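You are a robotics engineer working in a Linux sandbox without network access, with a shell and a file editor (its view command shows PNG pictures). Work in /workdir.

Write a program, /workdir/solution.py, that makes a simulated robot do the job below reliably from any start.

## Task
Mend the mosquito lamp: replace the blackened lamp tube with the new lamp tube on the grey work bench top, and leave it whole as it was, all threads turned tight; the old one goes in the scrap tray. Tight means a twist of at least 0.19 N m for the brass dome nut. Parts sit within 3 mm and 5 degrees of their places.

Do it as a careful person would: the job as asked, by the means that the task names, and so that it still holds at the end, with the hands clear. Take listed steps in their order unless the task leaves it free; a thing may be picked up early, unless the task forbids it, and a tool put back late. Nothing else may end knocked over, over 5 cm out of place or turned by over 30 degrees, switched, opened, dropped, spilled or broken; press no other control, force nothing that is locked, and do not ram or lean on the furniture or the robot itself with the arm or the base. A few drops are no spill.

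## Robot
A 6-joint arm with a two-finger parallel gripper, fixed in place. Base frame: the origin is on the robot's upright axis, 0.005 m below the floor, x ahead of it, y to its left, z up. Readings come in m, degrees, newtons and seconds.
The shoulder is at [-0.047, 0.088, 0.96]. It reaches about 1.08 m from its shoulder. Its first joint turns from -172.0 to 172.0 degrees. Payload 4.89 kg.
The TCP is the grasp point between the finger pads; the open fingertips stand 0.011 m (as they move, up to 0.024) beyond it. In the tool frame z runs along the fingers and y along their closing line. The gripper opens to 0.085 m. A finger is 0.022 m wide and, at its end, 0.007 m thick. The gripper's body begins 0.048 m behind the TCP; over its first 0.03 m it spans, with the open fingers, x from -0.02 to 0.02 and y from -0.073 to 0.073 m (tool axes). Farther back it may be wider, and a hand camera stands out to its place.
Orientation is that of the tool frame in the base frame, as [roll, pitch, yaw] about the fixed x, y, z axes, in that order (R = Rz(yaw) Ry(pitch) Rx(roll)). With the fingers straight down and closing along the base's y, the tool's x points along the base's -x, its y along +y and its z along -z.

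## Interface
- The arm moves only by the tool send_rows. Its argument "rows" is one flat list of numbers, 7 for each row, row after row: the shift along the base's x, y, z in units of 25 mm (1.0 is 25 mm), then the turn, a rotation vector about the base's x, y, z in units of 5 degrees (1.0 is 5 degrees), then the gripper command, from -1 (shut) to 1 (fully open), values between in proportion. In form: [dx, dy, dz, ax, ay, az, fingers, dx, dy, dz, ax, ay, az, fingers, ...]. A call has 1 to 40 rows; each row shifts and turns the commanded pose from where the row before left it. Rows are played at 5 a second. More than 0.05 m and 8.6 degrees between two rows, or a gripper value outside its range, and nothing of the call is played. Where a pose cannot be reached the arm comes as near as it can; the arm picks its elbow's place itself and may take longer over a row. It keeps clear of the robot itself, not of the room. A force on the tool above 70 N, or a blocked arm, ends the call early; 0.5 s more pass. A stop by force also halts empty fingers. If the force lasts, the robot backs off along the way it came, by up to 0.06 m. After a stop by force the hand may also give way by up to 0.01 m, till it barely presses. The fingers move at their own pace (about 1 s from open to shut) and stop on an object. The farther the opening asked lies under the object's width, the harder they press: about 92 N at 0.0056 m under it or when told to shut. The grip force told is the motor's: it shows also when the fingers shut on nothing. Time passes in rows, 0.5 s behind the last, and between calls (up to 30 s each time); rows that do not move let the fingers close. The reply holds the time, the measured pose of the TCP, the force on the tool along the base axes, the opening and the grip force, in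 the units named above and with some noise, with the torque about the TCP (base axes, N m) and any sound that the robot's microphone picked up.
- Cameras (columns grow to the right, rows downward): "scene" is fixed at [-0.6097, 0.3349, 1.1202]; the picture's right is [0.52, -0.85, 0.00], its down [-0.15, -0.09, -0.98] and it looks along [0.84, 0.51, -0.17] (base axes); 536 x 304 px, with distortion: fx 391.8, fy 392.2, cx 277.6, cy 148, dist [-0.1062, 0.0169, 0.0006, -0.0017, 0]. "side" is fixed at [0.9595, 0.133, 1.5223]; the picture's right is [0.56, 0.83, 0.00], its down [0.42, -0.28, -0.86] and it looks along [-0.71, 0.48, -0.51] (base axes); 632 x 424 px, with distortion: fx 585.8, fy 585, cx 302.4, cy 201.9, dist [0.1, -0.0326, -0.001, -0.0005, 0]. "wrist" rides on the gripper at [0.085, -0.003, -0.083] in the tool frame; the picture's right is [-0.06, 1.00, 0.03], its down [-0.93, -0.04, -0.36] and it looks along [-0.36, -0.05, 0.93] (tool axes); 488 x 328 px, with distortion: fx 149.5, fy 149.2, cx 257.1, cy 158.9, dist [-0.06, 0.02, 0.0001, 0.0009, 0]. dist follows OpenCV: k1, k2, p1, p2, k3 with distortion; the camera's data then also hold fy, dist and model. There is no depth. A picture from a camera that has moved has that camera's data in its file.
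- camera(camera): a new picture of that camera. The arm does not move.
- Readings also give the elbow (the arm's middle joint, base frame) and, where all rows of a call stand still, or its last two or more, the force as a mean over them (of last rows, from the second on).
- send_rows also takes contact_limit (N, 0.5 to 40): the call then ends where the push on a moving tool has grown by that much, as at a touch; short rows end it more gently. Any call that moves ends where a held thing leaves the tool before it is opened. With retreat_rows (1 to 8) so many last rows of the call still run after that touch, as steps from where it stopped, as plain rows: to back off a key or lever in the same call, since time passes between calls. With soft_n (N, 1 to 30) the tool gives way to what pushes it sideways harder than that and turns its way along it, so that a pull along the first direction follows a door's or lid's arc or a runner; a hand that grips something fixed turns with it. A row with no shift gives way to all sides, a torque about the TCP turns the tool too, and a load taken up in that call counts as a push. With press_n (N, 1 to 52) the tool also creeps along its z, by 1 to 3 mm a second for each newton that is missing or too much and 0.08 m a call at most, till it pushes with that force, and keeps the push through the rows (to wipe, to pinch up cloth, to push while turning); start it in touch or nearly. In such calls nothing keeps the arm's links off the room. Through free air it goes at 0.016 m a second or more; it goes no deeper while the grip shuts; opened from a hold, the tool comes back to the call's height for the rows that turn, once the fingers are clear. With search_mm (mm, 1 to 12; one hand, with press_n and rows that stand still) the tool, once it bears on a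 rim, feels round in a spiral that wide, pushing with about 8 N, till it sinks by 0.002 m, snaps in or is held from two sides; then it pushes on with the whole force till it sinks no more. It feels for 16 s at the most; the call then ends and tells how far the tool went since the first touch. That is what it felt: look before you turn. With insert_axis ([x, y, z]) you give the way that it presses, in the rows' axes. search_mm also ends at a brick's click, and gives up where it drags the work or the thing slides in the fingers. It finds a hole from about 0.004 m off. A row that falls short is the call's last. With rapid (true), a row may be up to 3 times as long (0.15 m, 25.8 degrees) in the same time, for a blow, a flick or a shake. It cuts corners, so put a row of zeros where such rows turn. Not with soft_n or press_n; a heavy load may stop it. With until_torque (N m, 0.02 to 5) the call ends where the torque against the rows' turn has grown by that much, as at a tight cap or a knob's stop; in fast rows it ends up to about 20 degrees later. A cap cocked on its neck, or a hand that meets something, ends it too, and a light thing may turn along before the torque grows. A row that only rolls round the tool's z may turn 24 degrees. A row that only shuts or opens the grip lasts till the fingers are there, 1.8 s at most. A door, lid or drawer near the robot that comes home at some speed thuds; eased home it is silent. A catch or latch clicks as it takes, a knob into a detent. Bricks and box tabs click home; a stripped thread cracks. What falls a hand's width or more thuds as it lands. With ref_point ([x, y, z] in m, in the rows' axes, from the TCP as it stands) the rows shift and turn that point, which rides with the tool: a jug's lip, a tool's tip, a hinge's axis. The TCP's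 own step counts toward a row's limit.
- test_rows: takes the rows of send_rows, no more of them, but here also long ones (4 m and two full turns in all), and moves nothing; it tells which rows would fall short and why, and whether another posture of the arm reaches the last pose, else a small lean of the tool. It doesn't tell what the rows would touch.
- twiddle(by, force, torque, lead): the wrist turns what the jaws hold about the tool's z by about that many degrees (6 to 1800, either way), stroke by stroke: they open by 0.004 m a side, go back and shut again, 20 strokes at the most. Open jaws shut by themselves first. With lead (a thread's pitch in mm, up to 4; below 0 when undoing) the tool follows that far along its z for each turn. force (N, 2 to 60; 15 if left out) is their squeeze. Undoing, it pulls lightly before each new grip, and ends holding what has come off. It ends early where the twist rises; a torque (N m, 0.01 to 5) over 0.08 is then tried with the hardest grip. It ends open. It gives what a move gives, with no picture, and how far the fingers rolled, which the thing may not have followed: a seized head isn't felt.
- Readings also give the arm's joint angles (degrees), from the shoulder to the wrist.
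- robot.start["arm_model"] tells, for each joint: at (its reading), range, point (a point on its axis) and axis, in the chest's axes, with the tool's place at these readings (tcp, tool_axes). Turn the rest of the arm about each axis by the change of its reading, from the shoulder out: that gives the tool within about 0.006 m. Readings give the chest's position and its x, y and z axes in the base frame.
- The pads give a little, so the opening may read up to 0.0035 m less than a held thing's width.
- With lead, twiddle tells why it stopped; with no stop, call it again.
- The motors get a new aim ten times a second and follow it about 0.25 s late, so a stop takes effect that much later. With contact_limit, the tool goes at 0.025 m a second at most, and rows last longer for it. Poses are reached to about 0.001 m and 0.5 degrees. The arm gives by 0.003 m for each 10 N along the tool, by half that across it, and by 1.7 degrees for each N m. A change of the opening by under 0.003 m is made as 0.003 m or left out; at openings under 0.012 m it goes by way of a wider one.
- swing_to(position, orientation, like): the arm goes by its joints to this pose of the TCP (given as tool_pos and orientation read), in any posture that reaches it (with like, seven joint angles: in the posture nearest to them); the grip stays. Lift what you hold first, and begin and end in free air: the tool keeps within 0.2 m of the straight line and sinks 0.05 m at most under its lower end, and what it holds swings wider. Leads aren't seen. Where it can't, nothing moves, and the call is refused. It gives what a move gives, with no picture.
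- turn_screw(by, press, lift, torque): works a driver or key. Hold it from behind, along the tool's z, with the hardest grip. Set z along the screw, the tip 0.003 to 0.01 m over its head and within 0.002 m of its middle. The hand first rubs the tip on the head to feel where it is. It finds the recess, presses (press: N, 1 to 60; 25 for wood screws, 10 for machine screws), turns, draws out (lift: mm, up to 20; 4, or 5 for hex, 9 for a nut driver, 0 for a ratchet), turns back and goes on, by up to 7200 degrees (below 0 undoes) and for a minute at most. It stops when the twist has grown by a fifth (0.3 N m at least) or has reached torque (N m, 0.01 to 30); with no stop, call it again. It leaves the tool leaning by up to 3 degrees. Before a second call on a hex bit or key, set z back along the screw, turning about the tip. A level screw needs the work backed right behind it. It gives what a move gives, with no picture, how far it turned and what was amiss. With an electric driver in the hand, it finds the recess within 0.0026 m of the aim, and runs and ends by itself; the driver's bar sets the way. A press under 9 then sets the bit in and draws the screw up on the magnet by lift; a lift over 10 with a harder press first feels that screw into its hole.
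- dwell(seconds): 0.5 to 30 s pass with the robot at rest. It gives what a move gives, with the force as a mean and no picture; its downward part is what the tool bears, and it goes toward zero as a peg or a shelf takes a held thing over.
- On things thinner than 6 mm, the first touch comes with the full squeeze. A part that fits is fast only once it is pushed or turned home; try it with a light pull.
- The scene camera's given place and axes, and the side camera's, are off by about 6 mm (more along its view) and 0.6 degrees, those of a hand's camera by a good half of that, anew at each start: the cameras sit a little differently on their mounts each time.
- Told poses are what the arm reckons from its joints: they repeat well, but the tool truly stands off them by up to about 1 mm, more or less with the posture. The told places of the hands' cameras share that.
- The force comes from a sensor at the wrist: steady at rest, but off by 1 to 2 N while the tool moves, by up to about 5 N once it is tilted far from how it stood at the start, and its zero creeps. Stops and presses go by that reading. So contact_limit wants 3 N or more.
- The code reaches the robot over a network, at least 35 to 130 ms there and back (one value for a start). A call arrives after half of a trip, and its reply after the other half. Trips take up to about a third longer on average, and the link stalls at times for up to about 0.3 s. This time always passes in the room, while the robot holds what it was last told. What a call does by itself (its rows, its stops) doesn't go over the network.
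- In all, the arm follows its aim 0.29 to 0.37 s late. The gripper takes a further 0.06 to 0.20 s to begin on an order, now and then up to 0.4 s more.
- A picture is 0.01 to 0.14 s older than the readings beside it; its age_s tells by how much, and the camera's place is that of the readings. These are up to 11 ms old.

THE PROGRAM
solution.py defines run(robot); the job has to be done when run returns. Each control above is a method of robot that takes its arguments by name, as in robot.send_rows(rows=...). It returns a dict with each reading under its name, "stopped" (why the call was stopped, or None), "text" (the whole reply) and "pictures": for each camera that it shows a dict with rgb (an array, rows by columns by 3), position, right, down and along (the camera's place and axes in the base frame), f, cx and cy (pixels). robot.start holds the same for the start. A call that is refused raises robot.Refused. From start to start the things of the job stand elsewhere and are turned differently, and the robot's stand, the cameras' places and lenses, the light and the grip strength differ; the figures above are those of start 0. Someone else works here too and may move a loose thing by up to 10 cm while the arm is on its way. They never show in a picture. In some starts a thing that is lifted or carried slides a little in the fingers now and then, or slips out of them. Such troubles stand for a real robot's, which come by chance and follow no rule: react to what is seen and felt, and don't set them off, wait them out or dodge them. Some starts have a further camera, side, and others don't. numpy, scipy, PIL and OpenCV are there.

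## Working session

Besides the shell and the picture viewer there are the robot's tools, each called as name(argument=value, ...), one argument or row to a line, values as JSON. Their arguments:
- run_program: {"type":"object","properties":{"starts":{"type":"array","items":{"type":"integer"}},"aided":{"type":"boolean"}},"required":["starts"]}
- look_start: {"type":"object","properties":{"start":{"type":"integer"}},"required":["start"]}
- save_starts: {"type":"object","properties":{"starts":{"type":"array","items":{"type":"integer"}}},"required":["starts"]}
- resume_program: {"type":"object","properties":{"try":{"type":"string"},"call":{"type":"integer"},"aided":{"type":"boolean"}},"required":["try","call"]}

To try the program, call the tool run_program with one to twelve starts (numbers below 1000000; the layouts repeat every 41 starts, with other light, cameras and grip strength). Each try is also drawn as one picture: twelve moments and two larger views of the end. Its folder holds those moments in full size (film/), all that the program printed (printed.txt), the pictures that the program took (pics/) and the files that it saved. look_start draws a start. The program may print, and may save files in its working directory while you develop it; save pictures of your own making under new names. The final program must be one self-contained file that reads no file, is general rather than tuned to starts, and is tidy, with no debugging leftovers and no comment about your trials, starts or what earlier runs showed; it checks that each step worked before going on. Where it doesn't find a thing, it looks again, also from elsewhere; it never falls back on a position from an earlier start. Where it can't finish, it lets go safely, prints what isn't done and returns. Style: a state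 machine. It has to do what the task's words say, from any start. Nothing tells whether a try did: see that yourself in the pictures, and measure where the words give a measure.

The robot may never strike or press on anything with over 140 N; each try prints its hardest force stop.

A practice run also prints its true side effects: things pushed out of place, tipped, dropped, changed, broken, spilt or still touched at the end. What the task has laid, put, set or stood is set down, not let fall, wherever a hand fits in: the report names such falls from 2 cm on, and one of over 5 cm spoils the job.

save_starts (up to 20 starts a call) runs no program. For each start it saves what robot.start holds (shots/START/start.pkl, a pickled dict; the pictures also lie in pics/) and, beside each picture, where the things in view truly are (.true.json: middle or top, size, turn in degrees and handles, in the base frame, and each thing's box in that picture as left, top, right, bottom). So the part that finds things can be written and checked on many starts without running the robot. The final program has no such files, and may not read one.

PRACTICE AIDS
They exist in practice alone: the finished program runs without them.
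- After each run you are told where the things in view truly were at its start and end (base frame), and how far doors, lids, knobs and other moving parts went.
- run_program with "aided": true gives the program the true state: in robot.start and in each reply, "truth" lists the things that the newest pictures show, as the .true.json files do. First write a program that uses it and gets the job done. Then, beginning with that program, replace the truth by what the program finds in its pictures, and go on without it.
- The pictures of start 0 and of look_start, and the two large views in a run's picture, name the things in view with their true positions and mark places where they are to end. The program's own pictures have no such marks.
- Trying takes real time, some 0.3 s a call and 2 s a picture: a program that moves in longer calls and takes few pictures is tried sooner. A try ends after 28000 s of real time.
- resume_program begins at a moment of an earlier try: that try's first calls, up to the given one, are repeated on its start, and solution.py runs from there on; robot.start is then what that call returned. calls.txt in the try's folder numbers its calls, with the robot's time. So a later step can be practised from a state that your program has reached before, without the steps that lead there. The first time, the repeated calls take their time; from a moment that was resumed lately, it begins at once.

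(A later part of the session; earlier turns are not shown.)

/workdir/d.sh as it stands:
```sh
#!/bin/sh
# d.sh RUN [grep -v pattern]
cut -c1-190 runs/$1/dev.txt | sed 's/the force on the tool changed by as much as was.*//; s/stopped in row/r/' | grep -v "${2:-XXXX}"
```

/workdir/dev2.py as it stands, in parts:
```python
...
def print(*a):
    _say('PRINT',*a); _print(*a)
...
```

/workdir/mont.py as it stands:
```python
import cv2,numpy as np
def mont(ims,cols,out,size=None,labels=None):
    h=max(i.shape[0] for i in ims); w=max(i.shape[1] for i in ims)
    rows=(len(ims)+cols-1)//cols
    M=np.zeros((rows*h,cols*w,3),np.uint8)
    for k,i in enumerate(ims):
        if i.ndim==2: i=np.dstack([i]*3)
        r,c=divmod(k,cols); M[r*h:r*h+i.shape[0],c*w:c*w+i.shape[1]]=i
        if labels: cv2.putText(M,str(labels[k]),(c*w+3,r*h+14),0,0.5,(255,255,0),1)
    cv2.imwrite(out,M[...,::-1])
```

```bash
cd /workdir; cat src/j_job.py; ls runs/043_start297 runs/043_start297/film; cat ov.py
```

```text
# ---------------------------------------------------------------- the nut

STROKE = 270.0          # degrees that the wrist turns the nut in one go
SNUG = 0.1              # N m
TIGHT = 0.3             # N m, aimed at
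TIGHT_ENOUGH = 0.23     # N m, the 0.19 asked for and a margin for the sensor


class Wrench:
    """Turns the nut on its rod. Every grip on it also tells where the lamp's axis is."""

    def __init__(self, arm, scene, hand):
        self.arm, self.scene, self.hand = arm, scene, hand

    @property
    def rise(self):
        return self.scene.seats[self.scene.nut][2] - NUT_SEAT

    def set_rise(self, rise):
        self.scene.seats[self.scene.nut] = (NUT_SEAT + np.clip(rise, 0, THREAD)) * UP
        self.scene.place_lamp(self.scene.base.pose)

    def pose(self, turned):
        """The tool pose at the nut, with the fingertips well clear of the roof."""
        scene = self.scene
        tips = scene.base.to_world(NUT_SEAT * UP) + max(0.007, self.rise + NUT_GRIP.tips) * UP
        return downward(tips + fingertip(NUT_WIDTH) * UP, self.arm.facing_out(tips) + turned)

    def approach(self, turned):
        self.arm.opening = NUT_WIDTH + LEEWAY
        self.hand.go_over(self.pose(turned))
        self.scene.track_lamp(self.scene.look())
        self.hand.move(self.pose(turned), step=0.002, contact_limit=4)

    def grip(self, turned):
        arm = self.arm
        if arm.opening < NUT_WIDTH:
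            arm.fingers(NUT_WIDTH + LEEWAY)
        self.hand.move(Pose(self.pose(turned).p, arm.aim.R), step=0.005)
        swing = turned + arm.reach.posture(arm.aim)[1]
        if abs(swing) > 10:
            arm.roll(swing, 23)
        arm.settle(self.pose(turned))
        self.hand.close_on(self.scene.nut, NUT_WIDTH * self.scene.scale)
        self.feel_axis()

    def feel_axis(self):
        across, base = unit(flat(self.arm.pose.R[:, 1])), self.scene.base.pose
        self.scene.place_lamp(base.shifted(across * (across @ (self.arm.pose.p - base.p))))

    def bear_down(self, newtons):
        self.hand.move(self.arm.aim.shifted((self.arm.force[2] - newtons) * self.arm.GIVE[2] * UP), step=0.002, rest=2)

    def centre(self):
        self.approach(45)
        self.grip(45)
        self.grip(-45)

    def undo(self):
        """Unscrews the nut and lifts it off."""
        arm, scene = self.arm, self.scene
        self.centre()
        arm.fingers(0.0)
        self.bear_down(15)
        arm.roll(30, 4)
        self.bear_down(0)
        for _ in range(14):
            self.grip(-STROKE / 2)
            self.bear_down(2)
            arm.roll(STROKE, 15)
            self.feel_axis()
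            self.set_rise(self.rise + LEAD * STROKE / 360)
            if self.rise > 0.75 * THREAD and self.comes_off():
                return
        raise Trouble("the nut does not come off")

    def comes_off(self):
        self.arm.wait()
        self.bear_down(0)
        if not self.hand.lift(self.scene.nut, self.scene.nut.pose, pull=4):
            return False
        self.arm.fingers(NUT_WIDTH - 2 * SQUEEZE)
        self.set_rise(THREAD)
        return True

    def run_down(self):
        """Turns the nut on till it is snug. Returns whether it has come all the way down to the roof."""
        arm, early_stops = self.arm, 0
        self.centre()
        for _ in range(14):
            self.grip(STROKE / 2)
            self.bear_down(8)
            stopped = arm.roll(-STROKE, 8, until_torque=SNUG)
            self.feel_axis()
            self.set_rise(self.rise - LEAD * (STROKE / 2 + arm.reach.posture(arm.pose)[1]) / 360)
            if stopped and self.rise < THREAD / 3:
                return True
            early_stops += bool(stopped)
            if early_stops > 1:
                break
        return False

    def steady_twist(self):
        readings = []
        for _ in range(3):
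            self.arm.wait()
            readings.append(self.arm.twist)
        return float(np.median(readings))

    def tighten(self, twist, press):
        """Turns the snug nut on up to a twist, bearing down to keep the lamp still. Returns whether it bore that."""
        arm = self.arm
        self.centre()
        arm.fingers(0.0)
        at_rest = np.clip(self.steady_twist(), -0.1, 0.1)
        self.bear_down(press)
        self.bear_down(press)
        stopped = arm.roll(-18, 2, until_torque=float(twist - at_rest))
        self.hand.let_go()
        return bool(stopped)


# ---------------------------------------------------------------- the job

class Repair:
    """The state machine. Each state does one step, checks it and returns the next state."""

    TRIES = 6

    def __init__(self, robot):
        self.arm = Arm(robot)
        self.scene = Scene(self.arm)
        self.hand = Hand(self.arm, self.scene)
        self.wrench = Wrench(self.arm, self.scene, self.hand)
        self.views = []
        self.scrapped = False
        self.twist = 0.0
        self.step_back = {self.measure_lamp: self.find_lamp, self.tighten_nut: self.run_nut_down}

    def run(self):
        state, upset, failures = self.find_lamp, False, Counter()
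        while state:
            try:
                if upset:
                    self.recover()
                state, upset = state(), False
            except (Trouble, ValueError, self.arm.robot.Refused) as trouble:
                print(f"{state.__name__}: {trouble}")
                failures[state] += 1
                if failures[state] >= self.TRIES:
                    self.give_up()
                    return
                state, upset = self.step_back.get(state, state), True

    def recover(self):
        """Brings about what every state starts from: an empty hand over things whose places are known."""
        scene, hand, thing = self.scene, self.hand, self.hand.held
        self.arm.wait()
        if thing and self.arm.squeeze > 3 and hand.lift(thing, self.arm.pose @ hand.hold, pull=10):
            hand.set_down()
        else:
            hand.let_go()
            if thing:
                thing.pose = upright(scene.under(thing.pose.p), thing.pose.yaw)
                scene.locate(thing)
        if scene.bench:
            scene.locate(scene.base)

    def give_up(self):
        scene = self.scene
        undone = [f"the {part.name} is not on the lamp"
                  for part in (scene.new_tube, scene.cage, scene.roof, scene.nut) if part not in scene.mounted]
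        if not self.scrapped:
            undone.append("the blackened tube is not in the scrap tray")
        if self.twist < TIGHT_ENOUGH:
            undone.append("the dome nut is not tightened")
        print("Not done: " + "; ".join(undone or ["the last check of the lamp"]))
        self.hand.put_down_anyhow()

    def find_lamp(self):
        """Sweeps the camera over the bench, then circles the likeliest place till that stays the likeliest."""
        scene = self.scene
        ahead, views = bearing(self.arm.robot.start["tool_pos"]), []
        for bearings in ((-36, -12, 12, 36), (60, 85), (-60, -85)):
            views += [scene.look_from(0.7 * heading(ahead + aside), OVERVIEW + 0.06) for aside in bearings]
            middle = scene.under(0.76 * heading(ahead + np.mean(bearings)))
            scene.calibration.grey = bench_grey(views, lattice(middle, 0.55, 0, 0.01).reshape(-1, 3))
            lamp = scene.likeliest_lamp(views, middle)
            for _ in range(3 if lamp else 0):
                spot = scene.under(lamp.middle)
                self.views = scene.wide_views(spot, 0.2) + views
                lamp = scene.likeliest_lamp(self.views, spot) or lamp
                if span(lamp.middle - spot) < 0.1 and credit(lamp, self.views) > CREDIBLE:
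                    scene.level = lamp.pose.p[2]
                    scene.place_lamp(lamp.pose, lamp.size)
                    return self.measure_lamp
        raise Trouble("the lamp is not to be found")

    def measure_lamp(self):
        """Views from all sides give the lamp's place and size and the camera's mount; a touch gives the height."""
        arm, scene, hand = self.arm, self.scene, self.hand
        close = scene.close_views(scene.base.pose.p, (-135, -45, 45, 135))
        lamp, searches = scene.lamp, (16, 12, 10, 8, 6, 4, 3, 2, 2)
        for views in (close[1:3], close):
            lamp = fit(lamp, self.views[:6] + views, leeway(lift=0.01, size=0.04), searches=searches, calibrate=True)
        if min(credit(lamp, [view]) for view in close) < PLAUSIBLE:
            scene.calibration.mount = np.zeros(6)
            raise Trouble("the lamp is not where it was seen")
        scene.level = lamp.pose.p[2]
        scene.place_lamp(lamp.pose, lamp.size + 0.006)

        arm.opening = 0.045
        plate = scene.roof.to_world(PLATE[1] * UP) + fingertip(arm.opening) * UP
        facing = arm.facing_out(plate)
        pose = downward(plate, facing + wrap(lamp.pose.yaw + 90 - facing, 180))
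        hand.go_over(pose)
        scene.confirm(scene.base, scene.look())
        hand.move(pose.shifted(0.024 * UP), **WARY)
        if not hand.touch(0.046):
            raise Trouble("the fingers did not find the lamp's roof")
        error = (arm.pose.p[2] - plate[2]) * UP
        hand.move(hand.raised(pose))
        scene.calibration.mount[:3] += close[0].told.R.T @ error
        scene.level += error[2]
        scene.place_lamp(lamp.pose.shifted(error))
        self.views += close
        return self.survey_bench

    def survey_bench(self):
        """Finds the new tube, the tray and the free room on the bench."""
        scene, centre = self.scene, self.scene.base.pose.p
        views, self.views = self.views or scene.wide_views(centre, 0.3) + scene.wide_views(centre, 0.12), []
        scene.calibration.grey = bench_grey(views, lattice(centre, 0.16, 0, 0.005).reshape(-1, 3))
        for thing in (scene.tray, scene.new_tube):
            found = guesses(thing, views, centre, 0.45, scene.others(thing))
            if not found:
                raise Trouble(f"the {thing.name} is not to be seen")
            thing.pose = found[0].pose
            scene.locate(thing)
        scene.bench = Bench(views, centre, scene.others())
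        return self.remove_nut

    def remove_nut(self):
        if self.scene.nut in self.scene.mounted:
            self.wrench.undo()
            self.hand.set_down()
        return self.remove_roof

    def remove(self, part, grip):
        if part in self.scene.mounted:
            self.hand.take(part, self.hand.grips(part, grip))
            self.hand.set_down()

    def remove_roof(self):
        self.remove(self.scene.roof, ROOF_GRIP)
        return self.remove_cage

    def remove_cage(self):
        self.remove(self.scene.cage, CAGE_GRIP)
        return self.tell_tubes_apart

    def tell_tubes_apart(self):
        """The blackened tube is the one whose glass is much darker just over the foot than higher up."""
        scene = self.scene
        sockets = [np.array([side * SOCKET_X, 0, BASE_TOP + 0.0005]) for side in (1, -1)]
        broadside = wrap(scene.base.pose.yaw + 90 - self.arm.facing_out(scene.base.pose.p), 180)
        views = []
        for turns, back in (((-20, 20), 0.07), ((-50, 0, 50), 0.12)):
            views += scene.close_views(scene.base.pose.p, broadside + np.array(turns), back)
            scene.track_lamp(views[-1])
            soot = [np.mean([sootiness(view, scene.base, socket) for view in views]) for socket in sockets]
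            if abs(soot[0] - soot[1]) > 0.3:
                bad, good = sockets if soot[0] > soot[1] else sockets[::-1]
                scene.seats.update({scene.old_tube: bad, scene.new_tube: bad, scene.sound_tube: good})
                scene.mounted |= {scene.old_tube, scene.sound_tube}
                scene.place_lamp(scene.base.pose)
                return self.scrap_old_tube
        raise Trouble("neither tube looks blackened")

    def scrap_old_tube(self):
        scene, hand, tube = self.scene, self.hand, self.scene.old_tube
        covered = scene.tray_cover() > 0.06
        if tube not in scene.mounted:
            self.scrapped = covered
            if self.scrapped:
                return self.fit_new_tube
            scene.locate(tube)
        hand.take(tube, hand.grips(tube, TUBE_GRIP))
        hand.lay_in_tray()
        return self.scrap_old_tube

    def refit(self, part, grips, seating, yaws=(0,)):
        """Puts a part on the lamp by the first of its grips.

        A part that stands too cramped for that is first fetched to a free place, by any grip and a leaning hand."""
        scene, hand = self.scene, self.hand
        for pitches in (range(-35, 36, 5), ()):
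            scene.locate(part)
            if part in scene.mounted:
                return
            direct = hand.grips(part, grips[0], goals=[scene.seat(part, yaw) for yaw in yaws])
            leaning = [option for grip in grips for option in hand.grips(part, grip, pitches)]
            if top_mark(leaning) <= top_mark(direct) + 0.02:
                break
            hand.take(part, leaning)
            hand.set_down()
        hand.take(part, direct)
        hand.mount(yaws, seating)

    def fit_new_tube(self):
        self.refit(self.scene.new_tube, (TUBE_GRIP, TUBE_PINCH), TUBE_SEATING, (0, 180))
        return self.fit_cage

    def fit_cage(self):
        self.refit(self.scene.cage, (CAGE_GRIP,), CAGE_SEATING)
        return self.fit_roof

    def fit_roof(self):
        self.refit(self.scene.roof, (ROOF_GRIP, ROOF_ANY_WAY), ROOF_SEATING)
        return self.fit_nut

    def fit_nut(self):
        self.refit(self.scene.nut, (NUT_GRIP,), NUT_SEATING, NUT_GRIP.yaws)
        return self.run_nut_down

    def run_nut_down(self):
        """A nut that binds on its way down, or never takes, is taken off again and put on anew."""
        if self.scene.nut not in self.scene.mounted:
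            return self.fit_nut
        home = self.wrench.run_down()
        self.hand.let_go()
        if not home:
            self.wrench.undo()
            raise Trouble("the nut does not run down its thread")
        return self.tighten_nut

    def tighten_nut(self):
        """The nut has to bear the twist twice. The hand bears down more if the lamp turns, less if the pads slip."""
        scene, press, least, borne = self.scene, 16.0, 4.0, []
        for twist in [TIGHT] * 4 + [TIGHT_ENOUGH] * 3:
            yaw = scene.base.pose.yaw
            bore = self.wrench.tighten(twist, press)
            borne += [twist] * bore
            scene.locate(scene.base)
            if len(borne) == 2:
                self.twist = min(borne)
                return self.inspect
            if abs(wrap(scene.base.pose.yaw - yaw)) > 3:
                press = least = min(press + 10, 40)
            elif not bore:
                press = max(press - 8, least)
        raise Trouble("the nut does not get tight")

    def inspect(self):
        scene = self.scene
        view = scene.look()
        for part in (scene.roof, scene.nut):
            scene.confirm(part, view)
        self.hand.move(self.hand.raised(self.arm.aim, OVERVIEW))
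        print(f"The lamp is mended; its nut took a twist of {self.twist:.2f} N m.")
        return None


def run(robot):
    Repair(robot).run()
runs/043_start297:
calls.txt
dev.txt
film
film.png
log.pkl
pics
printed.txt
solution.py

runs/043_start297/film:
00_0s.png
01_30s.png
02_88s.png
03_122s.png
04_155s.png
05_198s.png
06_282s.png
07_357s.png
08_445s.png
09_573s.png
10_790s.png
11_873s.png
# ov.py "RUN:idx,idx RUN:idx" [thing|-] [w h k] [nodraw]
from tl import *
ims=[];lab=[]
name=sys.argv[2] if len(sys.argv)>2 else '-'
w,h,k=map(float,sys.argv[3:6]) if len(sys.argv)>5 else (100,100,4)
for spec in sys.argv[1].split():
    run,idx=spec.split(':'); L=load(run)
    for i in eval('['+idx+']'):
        l=L[i]; v=view(l); B=beliefs(l)
        ims.append(draw(v,[] if len(sys.argv)>6 else list(B.values()),k,None if name=='-' else (B[name].middle,w,h),col=(0,255,255))); lab.append(run.split('start')[1]+':%d'%i)
mont(ims,max(1,min(len(ims),int(1650//ims[0].shape[1]))),'v/a.png',labels=lab)
```

```bash
cd /workdir; python3 ov.py "043_start297:39,40,41,42" "new tube" 100 100 4; cat tl.py | head -80; cat dev2.py | head -150
```

```text
import pickle,glob,time,sys
from mont import mont
for f in sorted(glob.glob('/workdir/src/*.py')): exec(compile(open(f).read(),f,'exec'))
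np.set_printoptions(precision=3,suppress=True,linewidth=170)
def toolpose(l): return Pose(np.array(l['tool_pos']),Rotation.from_euler('xyz',l['orientation'],degrees=True).as_matrix())
def campose(p): return Pose(np.array(p['position']),Rotation.from_matrix(np.column_stack([p['right'],p['down'],p['along']])).as_matrix())
def load(run):
    L=pickle.load(open(glob.glob(f'/workdir/runs/{run}/log.pkl')[0],'rb'))
    if int(run[:3])<12:
        S=pickle.load(open(f'/workdir/shots/{run.split("start")[1]}/start.pkl','rb'))
        rel=campose(S['pictures']['wrist']).inverse()@toolpose(S)
        for l in L:
            if 'wrist' in l['pictures']: l['tool']=campose(l['pictures']['wrist'])@rel
    return L
def mkview(l,cal,gap=None):
    return View(l['pictures']['wrist'],l['tool'] if 'tool' in l else toolpose(l),l.get('finger_gap',0.085) if gap is None else gap,cal)
WHOLE_LAMP=[Solid(so.corners+h*UP) for S,h in ((BASE,0),(CAGE,BASE_TOP),(ROOF,ROOF_SEAT),(NUT,NUT_SEAT)) for so in S]
SH={'mosquito lamp base':(BASE,'green'),'lamp cage':(CAGE,'dark'),'lamp roof':(ROOF,'green'),'brass dome nut':(NUT,'brass'),'lamp tube':(TUBE,'violet'),'blackened lamp tube':(TUBE,'violet'),'scrap tray':(TRAY,'red')}
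def truths(L):
    out=[]
    for l in L:
        for t in l['truth']:
            if t['name'] in SH and 'centre' in t and not any(o['name']==t['name'] and np.linalg.norm(np.array(o['centre'])-t['centre'])<0.003 for o in out): out.append(t)
    return out
def tthing(t,s=1.0):
    return Thing(t['name'],*SH[t['name']],upright([*t['centre'][:2],t['foot_top_z'][0]],t['yaw']),np.ones(3)*s)
def draw(v,things,k=3,crop=None,col=(255,255,0)):
    im=cv2.resize(v.rgb.astype(np.uint8),None,fx=k,fy=k,interpolation=cv2.INTER_CUBIC)
    eye=v.camera.p
    for th in things:
        for so in th.solids:
            P,_,w=so.edges(th.to_own(eye)); P=th.to_world(P)
            if not len(P): continue
            h=np.any([o.hides(eye,P,-0.0004) for o in things],axis=0)
            for u in v.pixels(P[~h]):
                if np.abs(u).max()<2000: cv2.circle(im,tuple(((u+0.5)*k-0.5).round().astype(int).tolist()),1 if k>2 else 0,col,-1)
    if crop is not None:
        c=np.clip((v.pixels(crop[0])+0.5)*k,0,np.array(im.shape[1::-1])-1)
        im=cv2.getRectSubPix(im,(int(crop[1]*k),int(crop[2]*k)),tuple(c.round().tolist()))
    return im
def calibrated(s):
    L=load(f'007_start{s}'); cal=Calibration(); V=[mkview(l,cal) for l in L]; T=truths(L)
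    m,p,yaw,sc=pickle.load(open('/workdir/cal.pkl','rb'))[s]
    b=[t for t in T if t['name']=='mosquito lamp base'][0]
    dz=b['foot_top_z'][0]-p[2]; cal.mount=m.copy(); cal.mount[:3]+=V[5].told.R.T@(dz*UP)
    lamp=Thing('lamp',WHOLE_LAMP,'green',upright(p+dz*UP,yaw),np.ones(3)*(sc+0.003))
    tube=tthing([t for t in T if t['name']=='lamp tube' and span(np.array(t['centre'])-p)>0.06][0],sc+0.006)
    tr=[t for l in L for t in l['truth'] if t['name']=='scrap tray' and 'top' in t][0]
    tray=Thing('tray',TRAY,'red',upright(flat(tr['top'])+lamp.pose.p[2]*UP,tr['yaw']),np.array([(tr['size'][0]+0.01)/0.13,(tr['size'][1]+0.01)/0.089,1]))
    return V,cal,lamp,tube,tray
def mapim(B,c,k=3):
    n=131; h=np.zeros((n,n)); ij=lambda P:tuple(np.clip(((P-c)[:,:2]/0.008).round().astype(int)+65,0,n-1).T)
    np.maximum.at(h,ij(B.clutter),B.clutter[:,2]-c[2]+0.008)
    im=cv2.applyColorMap((h*900).clip(0,255).astype(np.uint8),cv2.COLORMAP_JET)[...,::-1].copy(); im[h==0]=120; im[ij(B.spots)]=255
    return cv2.resize(im.transpose(1,0,2)[:,::-1],None,fx=k,fy=k,interpolation=0)
NAMES={'lamp base':'mosquito lamp base','cage':'lamp cage','roof':'lamp roof','dome nut':'brass dome nut','new tube':'lamp tube','sound tube':'lamp tube','blackened tube':'blackened lamp tube','scrap tray':'scrap tray'}
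def view(l): return mkview(l,Calibration(l['mount'].copy(),l['grey'].copy()))
def beliefs(l):
    S=Scene(None); out={}
    for t in S.parts+[S.tray]:
        if t.name in l['belief']:
            p,R,size,m=l['belief'][t.name]; t.pose=Pose(p,R); t.size=size; out[t.name]=t
    return out
def truth_of(l,th):
    T=[t for t in l.get('truth',[]) if t['name']==NAMES[th.name] and 'centre' in t]
    return min(T,key=lambda t:np.linalg.norm(np.array(t['centre'])-th.middle)) if T else None


# ================================================================ DEV LOGGING
import pickle, traceback, time as _time
_NAMES={'lamp base':'mosquito lamp base','lamp':'mosquito lamp base','cage':'lamp cage','roof':'lamp roof','dome nut':'brass dome nut','new tube':'lamp tube','blackened tube':'blackened lamp tube','scrap tray':'scrap tray'}
_G={'log':[],'txt':[],'truth':[],'job':None}
def _say(*a):
    _G['txt'].append('%6.1f #%d '%(_G['job'].arm.reading['t'],_G['job'].arm.robot.n)+' '.join(str(x) for x in a))
def _f(v,k=1e3): return '['+' '.join('%.1f'%(x*k) for x in v)+']'
def _err(th):
    T=[t for t in _G['truth'] if t['name']==_NAMES.get(th.name) and 'centre' in t]
    if not T or th.pose is None: return ''
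    m=_G['job'].scene.base.at(th.pose).middle if th.name=='lamp' else th.middle
    t=min(T,key=lambda t:np.linalg.norm(np.array(t['centre'])-m))
    return 'ERR%s yaw %.1f tilt %.1f/%s'%(_f(m-t['centre']),wrap(th.pose.yaw-t['yaw'],180) if th.name!='dome nut' else 0,th.pose.tilt,t['tilt'])
class _Robot:
    def __init__(s,r): s.r=r; s.start=r.start; s.Refused=r.Refused; s.n=0
    def camera(s,**k):
        r=s.r.camera(**k); s.n+=1; J=_G['job']; _G['truth']=r.get('truth',[])
        S=J.scene
        _G['log'].append(dict(r,**{x:J.arm.reading[x] for x in ('tool_pos','orientation','finger_gap','t')},tag=_G.get('state'),mount=S.calibration.mount.copy(),grey=S.calibration.grey.copy(),level=S.level,held=J.hand.held and J.hand.held.name,
            belief={t.name:(t.pose.p,t.pose.R,t.size,t in S.mounted) for t in S.others()}))
        return r
    def send_rows(s,**k):
        r=s.r.send_rows(**k); s.n+=1
        snd=[l for l in r['text'].split('\n') if 'sound' in l.lower() or 'heard' in l.lower()]
        if r['stopped'] or snd or np.linalg.norm(r['contact_force'])>20: _say('      stop',(r['stopped'] or '')[:70],r['contact_force'],'z %.4f'%(r['tool_pos'][2]-_G['job'].scene.level),snd or '')
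        return r
def _wrap(cls,name,after=None,before=None):
    f=getattr(cls,name) if cls else globals()[name]
    def g(*a,**k):
        if before: before(*a,**k)
        r=f(*a,**k)
        if after: after(r,*a,**k)
        return r
    g.__name__=name
    if cls: setattr(cls,name,g)
    else: globals()[name]=g
for _n,_v in list(vars(Repair).items()):
    if callable(_v) and _v.__code__.co_argcount==1 and _n not in ('run',):
        _wrap(Repair,_n,before=lambda s,_n=_n:(_G.update(state=_n),_say('STATE',_n)))
_G['cr']=[]
_wrap(None,'agreement',lambda r,th,v,o=():_G['cr'].append([r,None,th]))
_wrap(None,'likeness',lambda r,th,*a:_G['cr'] and _G['cr'][-1][2] is th and _G['cr'][-1].__setitem__(1,r))
def _crs(n=4):
    out=[]
    for a,l,t in sorted(_G['cr'],key=lambda c:-c[0]):
        if all(np.linalg.norm(t.middle-o[2].middle)>0.006 or abs(wrap(t.pose.yaw-o[2].pose.yaw,180))>15 for o in out): out.append((a,l,t))
    return ' '.join('%.2f/%.2f@%.0f'%(a,l or 0,1e3*np.linalg.norm(t.middle-out[0][2].middle)) for a,l,t in out[:n])
_clr=lambda *a,**k:_G['cr'].clear()
_wrap(Scene,'recognise',lambda r,s,th,v,*a,**k:_say('  recognise',th.name,'pic',len(_G['log'])-1,len(v),_crs(),_err(r) if r else 'NONE'),_clr)
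_conf=Scene.confirm
def _confirm(s,th,*a,**k):
    _G['cr'].clear(); r=None
    try:
        r=_conf(s,th,*a,**k); return r
    finally: _say('  confirm',th.name,'pic',len(_G['log'])-1,'%.2f'%_G['cr'][-1][0],_crs(2),*(('d',_f((r.p-th.pose.p)[:2]),'%.1f'%wrap(r.yaw-th.pose.yaw),_err(th.at(r))) if r else ('FAILED',_err(th))))
Scene.confirm=_confirm
def _b4(s,*a,**k): _G['cr'].clear(); _G['hold']=s.hold; _G['was']=replace(s.held)
_wrap(Hand,'study',lambda r,s,*a,**k:_say('  study',s.held.name,'pic',len(_G['log'])-1,' '.join('%.2f'%c[0] for c in _G['cr']),_err(_G['was']),'' if np.linalg.norm(s.hold.p-_G['hold'].p)<0.001 and np.linalg.norm(turn_vector(s.hold.R@_G['hold'].R.T))<3 else 'SLID %s %s -> %s'%(_f(s.hold.p-_G['hold'].p),_f(turn_vector(s.hold.R@_G['hold'].R.T),1),_err(s.held))),_b4)
_wrap(Hand,'close_on',lambda r,s,th,w,*a:th.name=='dome nut' and th in s.scene.mounted or _say('  close',th.name,'gap-w %.1f'%((s.arm.gap-w)*1e3),s.arm.squeeze,s.arm.force,'j6 %.0f'%s.arm.reach.posture(s.arm.pose)[1]))
_wrap(Hand,'touch',lambda r,s,*a:_say('    touch',r,s.held and ('bottom %.1f'%((s.held.pose.p[2]-s.scene.level)*1e3)+(' seat '+_f(s.scene.seat(s.held).inverse().apply(s.held.pose.p)) if s.held in s.scene.seats and span(s.held.pose.p-s.scene.base.pose.p)<0.04 else ''))))
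_wrap(Wrench,'feel_axis',lambda r,s:_G['ax'].append('%.1f'%(span(s.scene.base.pose.p-_G['b'])*1e3)),lambda s:_G.update(b=s.scene.base.pose.p,ax=_G.get('ax',[])))
for _n in ('undo','run_down','tighten'): _wrap(Wrench,_n,lambda r,s,*a,_n=_n:_say('  wrench',_n,r,'rise %.1f'%(s.rise*1e3),'axis',' '.join(_G.pop('ax',[])),s.arm.force,s.arm.squeeze,_err(s.scene.base)))
_wrap(Wrench,'steady_twist',lambda r,s:_G.setdefault('ax',[]).append('%.2f/%.0f/%.1f'%(r,s.arm.force[2],(s.arm.pose.p[2]-s.pose(0).p[2])*1e3)))
def _ny(*a):
    T={t['name']:t for t in _G['truth'] if 'centre' in t}
    if 'brass dome nut' in T and 'mosquito lamp base' in T: _say('  nutyaw %.0f'%wrap(T['brass dome nut']['yaw']-T['mosquito lamp base']['yaw']))
_wrap(Wrench,'approach',lambda r,s,t:_G['state']=='tighten_nut' and _ny())
_wrap(Repair,'inspect',lambda r,s:_ny())
_wrap(Arm,'press',lambda r,s,**k:(lambda J:_say('    search' if k else '    press',s.force,_f(J.scene.seat(J.hand.held).inverse().apply((s.pose@J.hand.hold).p))))(_G['job']))
_wrap(Scene,'tray_cover',lambda r,s:_say('  cover %.2f'%r))
_wrap(Wrench,'comes_off',lambda r,s:_say('    comes_off',r))
_wrap(None,'sootiness',lambda r,*a:_say('    soot %.2f'%r))
_wrap(Repair,'measure_lamp',lambda r,s:_say('  lamp',_err(s.scene.base),'scale %.3f'%s.scene.scale,_f(s.scene.calibration.mount[:3]),_f(s.scene.calibration.mount[3:],1)))
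_wrap(Repair,'find_lamp',lambda r,s:_say('  found',_crs(),_err(s.scene.base)),_clr)
_wrap(Hand,'take',before=lambda s,th,g:g and _say('  take',th.name,'mark %.0f'%(1e3*top_mark(g)),'pitch %.0f'%np.degrees(np.arcsin(best(g,'')[1].R[2,0]))))
_print=print
def print(*a):
    _say('PRINT',*a); _print(*a)
def run(robot):
    J=_G['job']=Repair(_Robot(robot))
    try:
        J.run()
        J.scene.look(); J.arm.robot.camera(camera='scene')
        _say('END',[(t['name'][-6:],t['centre'],t['yaw'],t['tilt']) for t in _G['truth'] if t['name'] in _NAMES.values() and 'centre' in t])
    except BaseException:
        _say(traceback.format_exc()); _print(traceback.format_exc()[-600:])
    finally:
        open('dev.txt','w').write('\n'.join(_G['txt'])+'\n'); pickle.dump(_G['log'],open('log.pkl','wb'))
```

View /workdir/v/a.png

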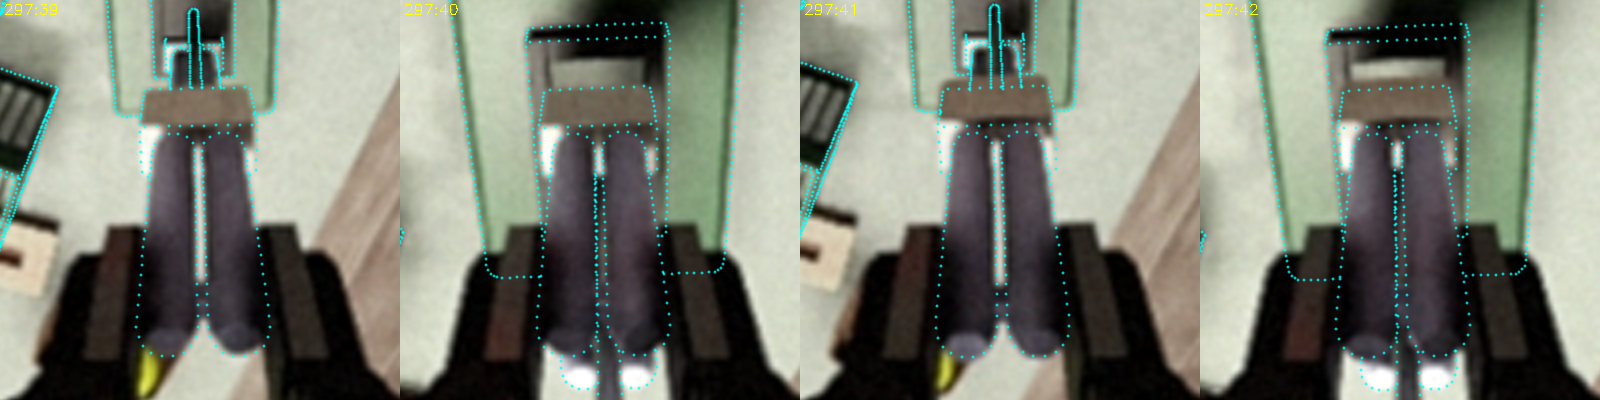

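View /workdir/runs/043_start297/film.png

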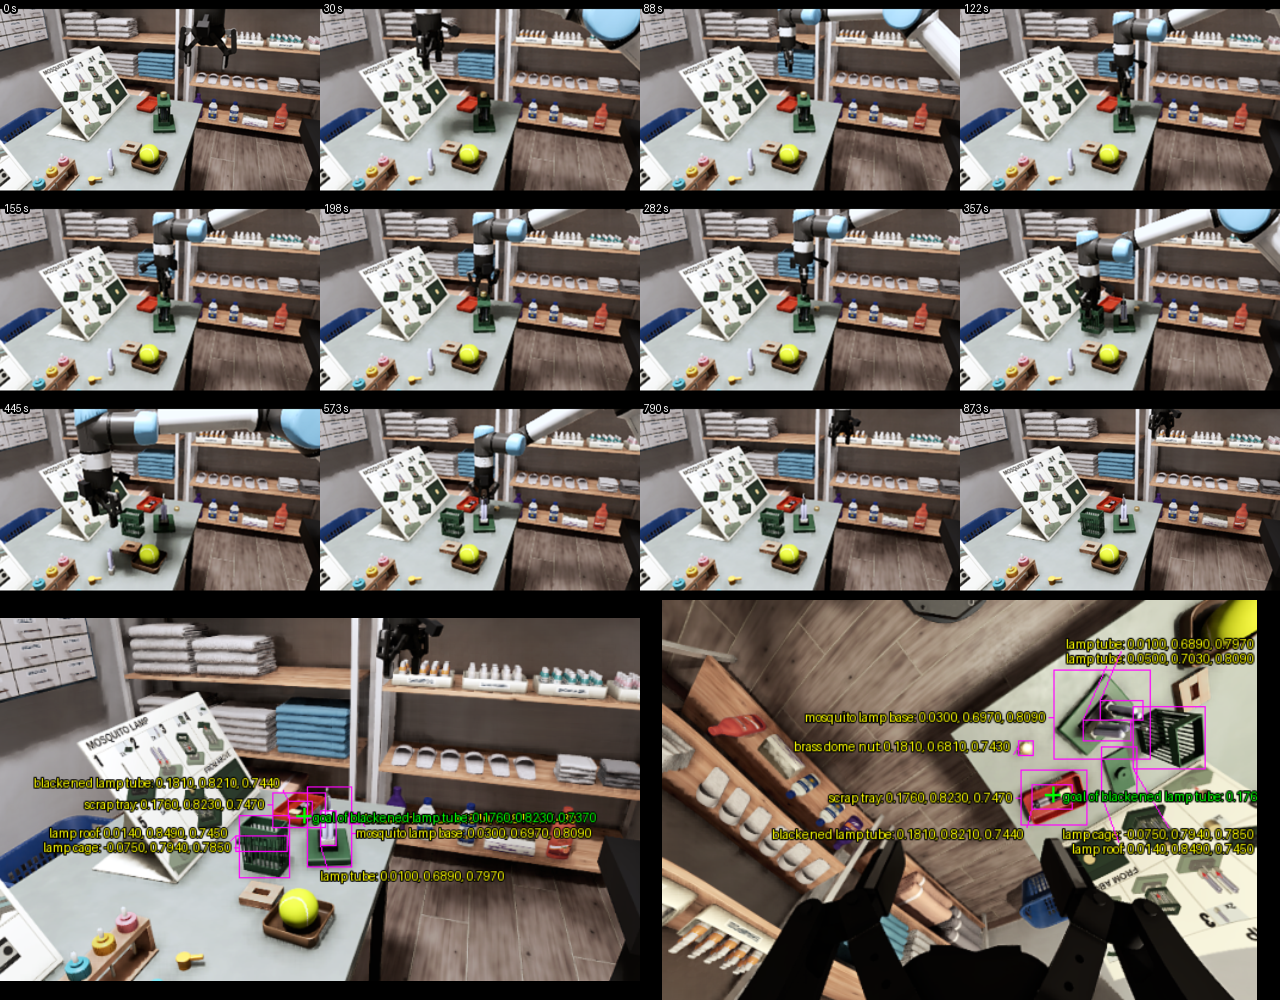

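```bash
cd /workdir; cat > t50.py <<'E'
import glob,re,sys
state=sys.argv[1]
for f in sorted(glob.glob('runs/0[34]*/dev.txt')):
    L=open(f).read().split('\n'); on=False; out=[]
    for l in L:
        if 'STATE' in l: on=state in l
        elif on and (('touch' in l and 'seat' in l) or ' press' in l or 'search' in l):
            m=re.findall(r'\[([^\]]*)\]',l)
            out.append(('T' if 'touch' in l else 'p' if 'press' in l else 'S')+'['+m[-1]+']')
    if any(o[0]=='S' for o in out) or len(sys.argv)>2: print(f[5:-8],' '.join(out)[:230])
E
python3 t50.py fit_new_tube; ls runs | grep -c '^0[34]'; echo; python3 t50.py fit_cage; echo; python3 t50.py fit_roof; echo; python3 t50.py fit_nut
```

```text
031_start29 T[0.6 -0.2 12.3] p[0.5 -0.3 12.3] S[-1.0 0.7 -0.7] p[-0.8 0.6 -0.7]
031_start87 T[-0.3 -0.4 13.2] p[-0.3 -0.8 13.2] S[0.3 -0.7 -0.5] p[0.1 -0.9 -0.5]
031_start89 T[-0.4 -0.3 13.4] p[-0.3 -0.2 13.4] S[4.8 -0.2 -0.3] p[5.1 -0.2 -0.3]
031_start90 T[0.5 -0.4 13.3] p[0.4 -0.4 13.3] S[-0.3 -0.2 -0.5] p[-0.3 -0.2 -0.5]
031_start92 T[-0.6 -0.6 12.5] p[-0.7 -0.6 12.5] S[0.6 -0.5 -0.4] p[0.6 -0.5 -0.5]
032_start94 T[0.1 -0.0 13.1] p[0.2 -0.1 13.0] S[-1.2 -0.5 -0.1] p[-1.1 -0.6 -0.1]
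032_start95 T[-0.7 -0.4 13.4] p[-0.8 -0.9 13.4] S[0.8 -0.9 -0.5] p[0.8 -1.0 -0.5]
039_start125 T[0.5 -0.6 13.0] p[0.6 -0.8 13.0] S[-0.8 -0.8 -0.3] p[-0.7 -0.8 -0.3]
039_start167 T[0.6 -0.0 13.6] p[0.5 -0.1 13.6] S[-0.7 -0.6 -0.1] p[-0.7 -0.6 -0.1]
039_start176 T[-0.5 -0.4 13.2] p[-0.5 -0.4 13.1] S[-4.0 -0.8 -0.4] p[-3.9 -0.8 -0.4]
039_start216 T[-0.0 0.1 13.2] p[0.1 0.0 13.2] S[1.5 0.3 -0.3] p[1.5 0.7 -0.3]
039_start270 T[-0.3 -0.3 13.0] p[-0.5 -0.2 12.9] S[1.6 -0.6 -0.5] p[1.8 -0.7 -0.5]
040_start145 T[-0.5 -0.2 12.7] p[-0.5 -0.3 12.6] S[0.4 -0.3 -0.3] p[0.4 -0.4 -0.3]
040_start252 T[0.1 0.0 13.2] p[0.1 -0.0 13.2] S[-1.5 0.1 -0.7] p[-1.3 0.0 -0.7]
040_start96 T[-0.4 -0.4 13.5] p[-0.4 -0.2 13.5] S[-3.7 -0.9 -0.5] p[-3.7 -0.8 -0.6]
041_start190 T[-0.1 0.1 13.2] p[-0.1 0.1 13.2] S[0.9 -0.8 -0.2] p[1.0 -0.7 -0.2]
041_start251 T[0.2 0.5 13.3] p[0.0 0.3 13.3] S[-0.1 0.3 -0.4] p[-0.1 0.0 -0.5]
042_start166 T[-0.3 0.2 12.9] p[-0.2 0.3 12.9] S[-2.4 0.6 13.0] T[0.3 0.1 13.2] p[0.2 0.1 13.2] S[-1.9 0.4 13.2] T[0.0 -0.9 13.0] p[0.1 -0.7 12.9] S[-2.5 -0.2 13.0] T[0.3 0.8 13.0] p[0.7 0.6 13.0] S[-2.3 0.8 12.9] T[-0.6 -0.5 13.0] p[-0.5 -0.4
043_start173 T[0.4 0.2 13.0] p[0.3 0.2 12.9] S[-1.7 -1.1 -0.3] p[-1.6 -1.1 -0.3]
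043_start287 T[0.2 -0.0 13.2] p[0.4 -0.3 13.2] S[-0.3 -0.2 -0.3] p[-0.1 -0.9 -0.3]
043_start290 T[0.1 0.1 13.3] p[0.4 0.1 13.2] S[-0.4 -0.5 -0.4] p[-0.3 -0.6 -0.4]
043_start297 T[0.5 0.7 12.7] p[0.5 0.8 12.7] S[-1.4 -1.1 11.4] T[-0.0 0.2 11.7] p[-0.0 0.1 11.7] S[-5.8 -2.0 10.0] p[-5.9 -1.9 10.0] S[-5.7 -1.2 8.0] p[-5.6 -1.0 7.9] S[-4.0 -1.9 4.3]
62

031_start29 T[-0.0 -0.3 11.3] p[0.0 -0.3 11.3] S[0.3 0.8 -1.6] p[0.5 0.3 -1.7]
031_start85 T[-0.6 -0.6 12.1] p[-0.4 -0.5 12.0] S[1.2 0.4 -1.9] p[1.2 0.2 -1.9]
039_start176 T[0.0 -1.0 13.8] p[-0.0 -0.9 13.7] S[-2.4 -0.7 0.3] p[-2.4 -0.7 0.3]
040_start145 T[-0.3 -0.5 13.1] p[-0.3 -0.4 13.0] S[-0.4 -0.4 0.5] p[-0.3 -0.5 0.3]
040_start232 T[-0.0 0.4 11.8] p[0.0 0.2 11.7] S[0.7 -1.1 -2.2] p[0.7 -0.9 -2.2]
040_start252 T[-0.2 -0.3 11.6] p[-0.3 -0.3 11.5] S[-0.5 -0.9 -1.7] p[-0.5 -1.0 -1.8]
040_start270 T[-0.3 0.2 12.1] p[-0.7 -0.3 12.1] S[-0.8 -0.2 -0.9] p[-1.1 -0.5 -1.0]
041_start190 T[0.4 -0.1 11.8] p[0.4 -0.1 11.7] S[0.8 -0.5 -2.1] p[0.7 -0.2 -2.2]
042_start166 T[0.1 0.5 13.7] p[0.5 0.4 13.6] S[1.4 0.3 0.2] p[1.6 0.4 0.2]
042_start213 T[-0.2 -0.0 13.5] p[-0.2 -0.3 13.3] S[-0.0 -0.7 0.1] p[-0.0 -0.6 -0.0]
042_start252 T[0.2 -0.4 12.0] p[0.1 -0.3 11.9] S[-0.4 -0.8 -1.4] p[-0.3 -0.9 -1.6]
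042_start270 T[0.4 -0.2 11.9] p[0.4 -0.2 11.8] S[-0.4 0.6 -1.7] p[-0.5 0.4 -2.0]
043_start296 T[0.4 -0.3 10.2] p[0.4 -0.4 10.1] S[0.4 -0.3 -2.5] p[0.5 -0.3 -2.6]

031_start30 T[0.3 0.0 15.9] p[0.3 0.0 15.9] S[1.2 0.6 -0.7] p[1.2 0.7 -0.7]
031_start89 T[0.4 0.2 4.7] p[0.3 0.2 4.5] S[-0.8 -0.4 4.4] T[0.0 0.3 -0.4] p[0.0 0.3 -0.5]
032_start95 T[0.6 0.6 17.5] p[0.6 0.6 17.5] S[0.7 0.2 -0.5] p[0.6 0.1 -0.5] T[0.2 0.2 -0.3] p[0.3 0.1 -0.4]
032_start97 T[0.4 0.5 16.3] p[-0.0 0.6 13.0] S[-0.0 0.5 -0.7] p[-0.0 0.6 -0.7] T[0.0 0.0 16.5] p[0.0 0.2 16.5] S[-0.1 0.0 -0.7] p[-0.1 0.1 -0.7]
039_start125 T[-0.1 0.5 16.2] p[-0.1 0.4 16.2] S[0.2 -0.1 -1.1] p[0.2 -0.2 -1.1]
039_start167 T[-0.3 -0.3 13.6] p[-0.2 -0.3 13.5] S[-0.3 -0.0 -0.3] p[-0.3 -0.0 -0.5]
039_start176 T[0.2 0.5 16.7] p[0.2 0.4 16.7] S[-0.2 0.3 -0.6] p[-0.2 0.2 -0.6]
039_start230 T[-0.4 -0.2 16.1] p[-0.3 -0.2 13.9] S[0.7 1.2 3.8] p[0.5 1.3 -0.1]
039_start270 T[-0.3 -0.7 16.2] p[-0.3 -0.7 16.2] S[-0.1 -0.3 -1.0] p[-0.1 -0.4 -1.0]
040_start173 T[0.1 0.5 16.3] p[0.1 0.4 16.2] S[-0.8 -0.2 -0.7] p[-0.8 -0.5 -0.8]
040_start190 T[-0.8 0.0 13.4] p[-0.8 0.1 13.4] S[-0.4 0.3 -0.4] p[-0.6 0.4 -0.4]
040_start232 T[0.3 0.0 16.4] p[0.3 0.0 16.4] S[-0.0 -0.2 -1.6] p[0.1 -0.1 -1.6]
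040_start251 T[-0.5 0.1 13.4] p[-0.5 0.0 13.4] S[0.4 -0.0 -0.4] p[0.4 -0.2 -0.4]
042_start166 T[0.7 -0.3 28.7] p[0.7 -0.3 28.6] S[0.9 -0.2 16.9] p[1.0 -0.3 16.9] S[1.7 -1.3 -0.4] p[1.7 -1.3 -0.4]
042_start213 T[-1.0 0.6 29.8] p[-1.0 0.6 29.8] S[0.6 0.7 12.9] p[0.6 0.6 12.9] S[1.5 0.8 -0.8] p[1.6 0.7 -0.8]
043_start291 T[0.6 -0.4 16.0] p[0.0 -0.7 4.9] S[0.9 -0.9 -1.2] p[0.9 -0.8 -1.3]
043_start294 T[-0.0 0.2 16.9] p[-0.0 0.2 16.9] S[-0.8 0.1 -0.9] p[-0.7 0.1 -0.9]
043_start295 T[0.2 -0.1 16.9] p[0.2 -0.2 16.9] S[0.4 -0.8 -0.5] p[0.7 -1.1 -0.5]

039_start270 T[-0.2 -0.9 -7.3] p[-0.2 -0.9 -7.3] T[0.0 0.1 7.6] p[-0.0 -0.1 7.6] S[-0.2 -1.8 -5.0] p[-0.2 -2.2 -5.1]
041_start213 T[-0.8 0.6 5.9] p[-0.8 0.6 5.9] S[0.4 0.1 -1.8] p[0.4 0.1 -1.8]
042_start166 T[-0.1 0.3 5.5] p[-0.1 0.3 5.5] S[0.9 -0.0 -0.7] p[0.9 -0.0 -0.8]
043_start289 T[0.1 -1.2 5.6] p[0.1 -1.3 5.6] S[-0.2 0.1 -0.8] p[-0.2 0.1 -0.8]
```

```bash
cd /workdir; ./d.sh 043_start173 | sed -n '/fit_nut/,$p' | grep -v 'confirm lamp' | cut -c1-170
```

```text
 655.6 #287 STATE fit_nut
 664.4 #291   recognise dome nut pic 58 2 0.67/0.64@0 0.65/0.65@0 0.27/0.94@145 0.23/0.91@156 ERR[-0.5 0.5 -2.1] yaw 0.0 tilt 0.0/0
 664.4 #291   take dome nut mark -0 pitch 0
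 676.6 #294   confirm dome nut pic 59 0.75 0.76/0.85@0 0.39/0.81@7 d [0.4 0.3] 0.0 ERR[-0.2 0.8 -2.1] yaw 0.0 tilt 0.0/0
 685.6 #298   close dome nut gap-w -0.2 24.7 [-0.57  1.5  -0.32] j6 0
 696.7 #303   study dome nut pic 60 0.69 0.71 0.46 0.31 0.32 0.22 0.29 0.28 ERR[-0.0 0.2 -1.8] yaw 0.0 tilt 0.1/0 
 700.4 #306   study dome nut pic 61 0.70 0.71 0.70 0.34 0.34 0.47 0.32 0.32 ERR[0.1 0.3 -2.1] yaw 0.0 tilt 0.1/0 
 705.7 #311       stop r 12: 
 708.8 #311     touch True bottom 145.9 seat [-0.2 -0.2 -1.7]
 711.1 #312     press [-0.7   0.59  3.55] [-0.2 -0.2 -1.7]
 711.1 #313   study dome nut pic 62 0.70 0.72 0.51 0.42 0.35 0.00 0.00 0.00 ERR[0.8 0.3 -1.2] yaw 0.0 tilt 0.1/0 
 715.9 #317   confirm dome nut pic 63 0.68 0.68/0.92@0 0.54/0.80@7 d [-0.2 -0.6] 0.0 ERR[0.4 -0.5 0.5] yaw 0.0 tilt 0.0/0
 715.9 #317 STATE run_nut_down
 883.6 #390       stop r 4: the torque grew by the amount asked; the commanded p [0.3, 1.2, 0.3] z 0.1721 
 885.0 #390   wrench run_down True rise 0.7 axis 0.1 0.2 0.2 0.1 0.0 0.0 0.1 0.0 0.2 0.2 0.1 0.0 0.0 0.1 0.0 0.0 0.1 0.1 [0.3 1.2 0.3] 23.6 ERR[0.7 0.1 -1.0] yaw -0.5 til
 888.6 #392 STATE tighten_nut
 897.9 #395   nutyaw -84
 929.8 #416   wrench tighten False rise 0.7 axis 0.1 0.0 -0.09/0/0.5 [-0.7   0.86 -0.09] 0.0 ERR[0.6 0.1 -1.0] yaw -0.5 tilt 0.0/0
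 936.7 #420   recognise lamp base pic 67 2 0.71/0.78@0 0.34/0.83@26 0.32/0.85@26 0.26/0.61@26 ERR[0.2 0.3 -1.0] yaw -0.4 tilt 0.0/0
 945.7 #423   nutyaw -85
 974.4 #441   wrench tighten False rise 0.7 axis 0.1 0.0 -0.01/0/-0.1 [-0.69  0.73 -0.43] 0.0 ERR[0.5 0.1 -1.0] yaw -0.6 tilt 0.0/0
 981.4 #445   recognise lamp base pic 70 2 0.69/0.79@0 0.34/0.83@26 0.30/0.84@26 0.27/0.62@26 ERR[0.4 0.2 -1.0] yaw -0.4 tilt 0.0/0
 990.2 #448   nutyaw -85
1020.6 #468   wrench tighten False rise 0.7 axis 0.3 0.0 -0.08/0/0.4 [-0.62  0.63 -0.38] 0.1 ERR[0.7 0.2 -1.0] yaw -0.5 tilt 0.0/0
1027.5 #472   recognise lamp base pic 73 2 0.70/0.79@0 0.34/0.83@26 0.31/0.85@27 0.26/0.62@27 ERR[0.4 0.3 -1.0] yaw -0.3 tilt 0.0/0
1036.2 #475   nutyaw -86
1066.5 #495   wrench tighten False rise 0.7 axis 0.0 0.0 -0.13/1/0.6 [-1.02  0.76 -0.11] 0.1 ERR[0.7 0.2 -1.0] yaw -0.5 tilt 0.0/0
1073.4 #499   recognise lamp base pic 76 2 0.71/0.78@0 0.34/0.80@30 0.32/0.85@26 0.26/0.62@26 ERR[0.2 0.2 -1.0] yaw -0.4 tilt 0.0/0
1082.3 #502   nutyaw -86
1109.4 #520   wrench tighten False rise 0.7 axis 0.1 0.1 -0.09/1/0.1 [-0.91  0.51 -0.42] 0.1 ERR[0.5 0.2 -1.0] yaw -0.6 tilt 0.0/0
1116.3 #524   recognise lamp base pic 79 2 0.70/0.78@0 0.34/0.81@28 0.31/0.84@28 0.26/0.61@26 ERR[0.3 0.3 -1.0] yaw -0.6 tilt 0.0/0
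1125.0 #527   nutyaw -86
1153.4 #545   wrench tighten False rise 0.7 axis 0.1 0.2 -0.16/0/0.3 [-0.67  0.46 -0.65] 0.0 ERR[0.6 0.1 -1.0] yaw -0.6 tilt 0.0/0
1160.5 #549   recognise lamp base pic 82 2 0.69/0.79@0 0.33/0.82@28 0.33/0.85@26 0.24/0.60@28 ERR[0.2 0.2 -1.0] yaw -0.4 tilt 0.0/0
1169.3 #552   nutyaw -86
1189.5 #568       stop r 2: the torque grew by the amount asked; the commanded p [-0.8, 1.5, 0.0] z 0.1724 
1194.0 #570   wrench tighten True rise 0.7 axis 0.0 0.1 0.06/0/0.1 [-0.73  0.87 -0.39] 0.0 ERR[0.7 -0.0 -1.0] yaw -0.6 tilt 0.0/0
1201.0 #574   recognise lamp base pic 85 2 0.69/0.79@0 0.34/0.81@29 0.32/0.85@26 0.23/0.60@27 ERR[0.1 0.1 -1.0] yaw -0.4 tilt 0.0/0
1201.0 #574 PRINT tighten_nut: the nut does not get tight
1201.0 #574 STATE recover
1212.8 #581   recognise lamp base pic 87 2 0.71/0.79@0 0.34/0.81@29 0.31/0.84@28 0.24/0.61@28 ERR[0.3 0.3 -1.0] yaw -0.3 tilt 0.0/0
1212.8 #581 STATE run_nut_down
1244.5 #599       stop r 2: the torque grew by the amount asked; the commanded p [-0.3, -0.3, 0.2] z 0.1726 
1245.5 #599   wrench run_down True rise 0.7 axis 0.2 0.3 0.0 0.0 [-0.3 -0.3  0.2] 30.1 ERR[0.7 0.2 -1.0] yaw -0.6 tilt 0.0/0
1249.0 #601 STATE tighten_nut
1258.7 #604   nutyaw -80
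1293.5 #627   wrench tighten False rise 0.7 axis 0.1 0.2 -0.03/0/0.6 [-1.22  0.03 -0.7 ] 0.0 ERR[0.7 0.0 -1.0] yaw -0.6 tilt 0.0/0
1300.5 #631   recognise lamp base pic 91 2 0.71/0.79@0 0.33/0.82@29 0.33/0.85@26 0.25/0.62@26 ERR[0.4 0.3 -1.0] yaw -0.4 tilt 0.0/0
1309.1 #634   nutyaw -85
1329.0 #649       stop r 9: the torque grew by the amount asked; the commanded p [-1.5, 1.7, -0.8] z 0.1717 
1335.7 #651   wrench tighten True rise 0.7 axis 0.2 0.2 0.06/1/-0.3 [-1.21  0.14 -0.4 ] 0.0 ERR[0.4 0.2 -1.0] yaw -0.6 tilt 0.0/0
1342.8 #655   recognise lamp base pic 94 2 0.70/0.79@0 0.33/0.81@29 0.31/0.85@27 0.24/0.60@28 ERR[0.3 0.3 -1.0] yaw -0.5 tilt 0.0/0
1351.6 #658   nutyaw -85
1380.0 #676   wrench tighten False rise 0.7 axis 0.4 0.1 -0.09/0/0.7 [-1.26  0.38 -0.52] 0.0 ERR[0.9 0.2 -1.0] yaw -0.7 tilt 0.0/0
1386.9 #680   recognise lamp base pic 97 2 0.72/0.79@0 0.34/0.82@27 0.32/0.84@28 0.24/0.61@27 ERR[0.3 0.3 -1.0] yaw -0.5 tilt 0.0/0
1395.6 #683   nutyaw -85
1415.1 #698       stop r 3: the torque grew by the amount asked; the commanded p [-0.9, 1.3, 1.1] z 0.1721 
1419.7 #700   wrench tighten True rise 0.7 axis 0.3 0.0 0.08/0/-0.2 [-1.28  0.13 -0.63] 0.1 ERR[0.6 0.1 -1.0] yaw -0.6 tilt 0.0/0
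1426.4 #704   recognise lamp base pic 100 2 0.68/0.78@0 0.34/0.81@29 0.31/0.84@28 0.26/0.72@24 ERR[0.3 0.4 -1.0] yaw -0.5 tilt 0.0/0
1426.4 #704 STATE inspect
1426.4 #705   confirm roof pic 101 0.68 0.68/0.98@0 0.39/0.78@20 d [-0.8 -0.2] -0.1 ERR[-0.2 -0.1 -0.3] yaw 0.4 tilt 0.0/0
1426.4 #705   confirm dome nut pic 101 0.69 0.69/0.60@0 d [0.3 -0.6] 0.0 ERR[0.9 -0.5 0.4] yaw 0.0 tilt 0.0/0
1429.8 #706 PRINT The lamp is mended; its nut took a twist of 0.30 N m.
1429.8 #706   nutyaw -84
1429.8 #708 END [('p base', [0.107, 0.641, 0.813], -16.0, 0), ('p tube', [0.128, 0.635, 0.802], -17.0, 0), ('p tube', [0.087, 0.647, 0.802], -16.0, 0), ('p cage', [0.107,
```

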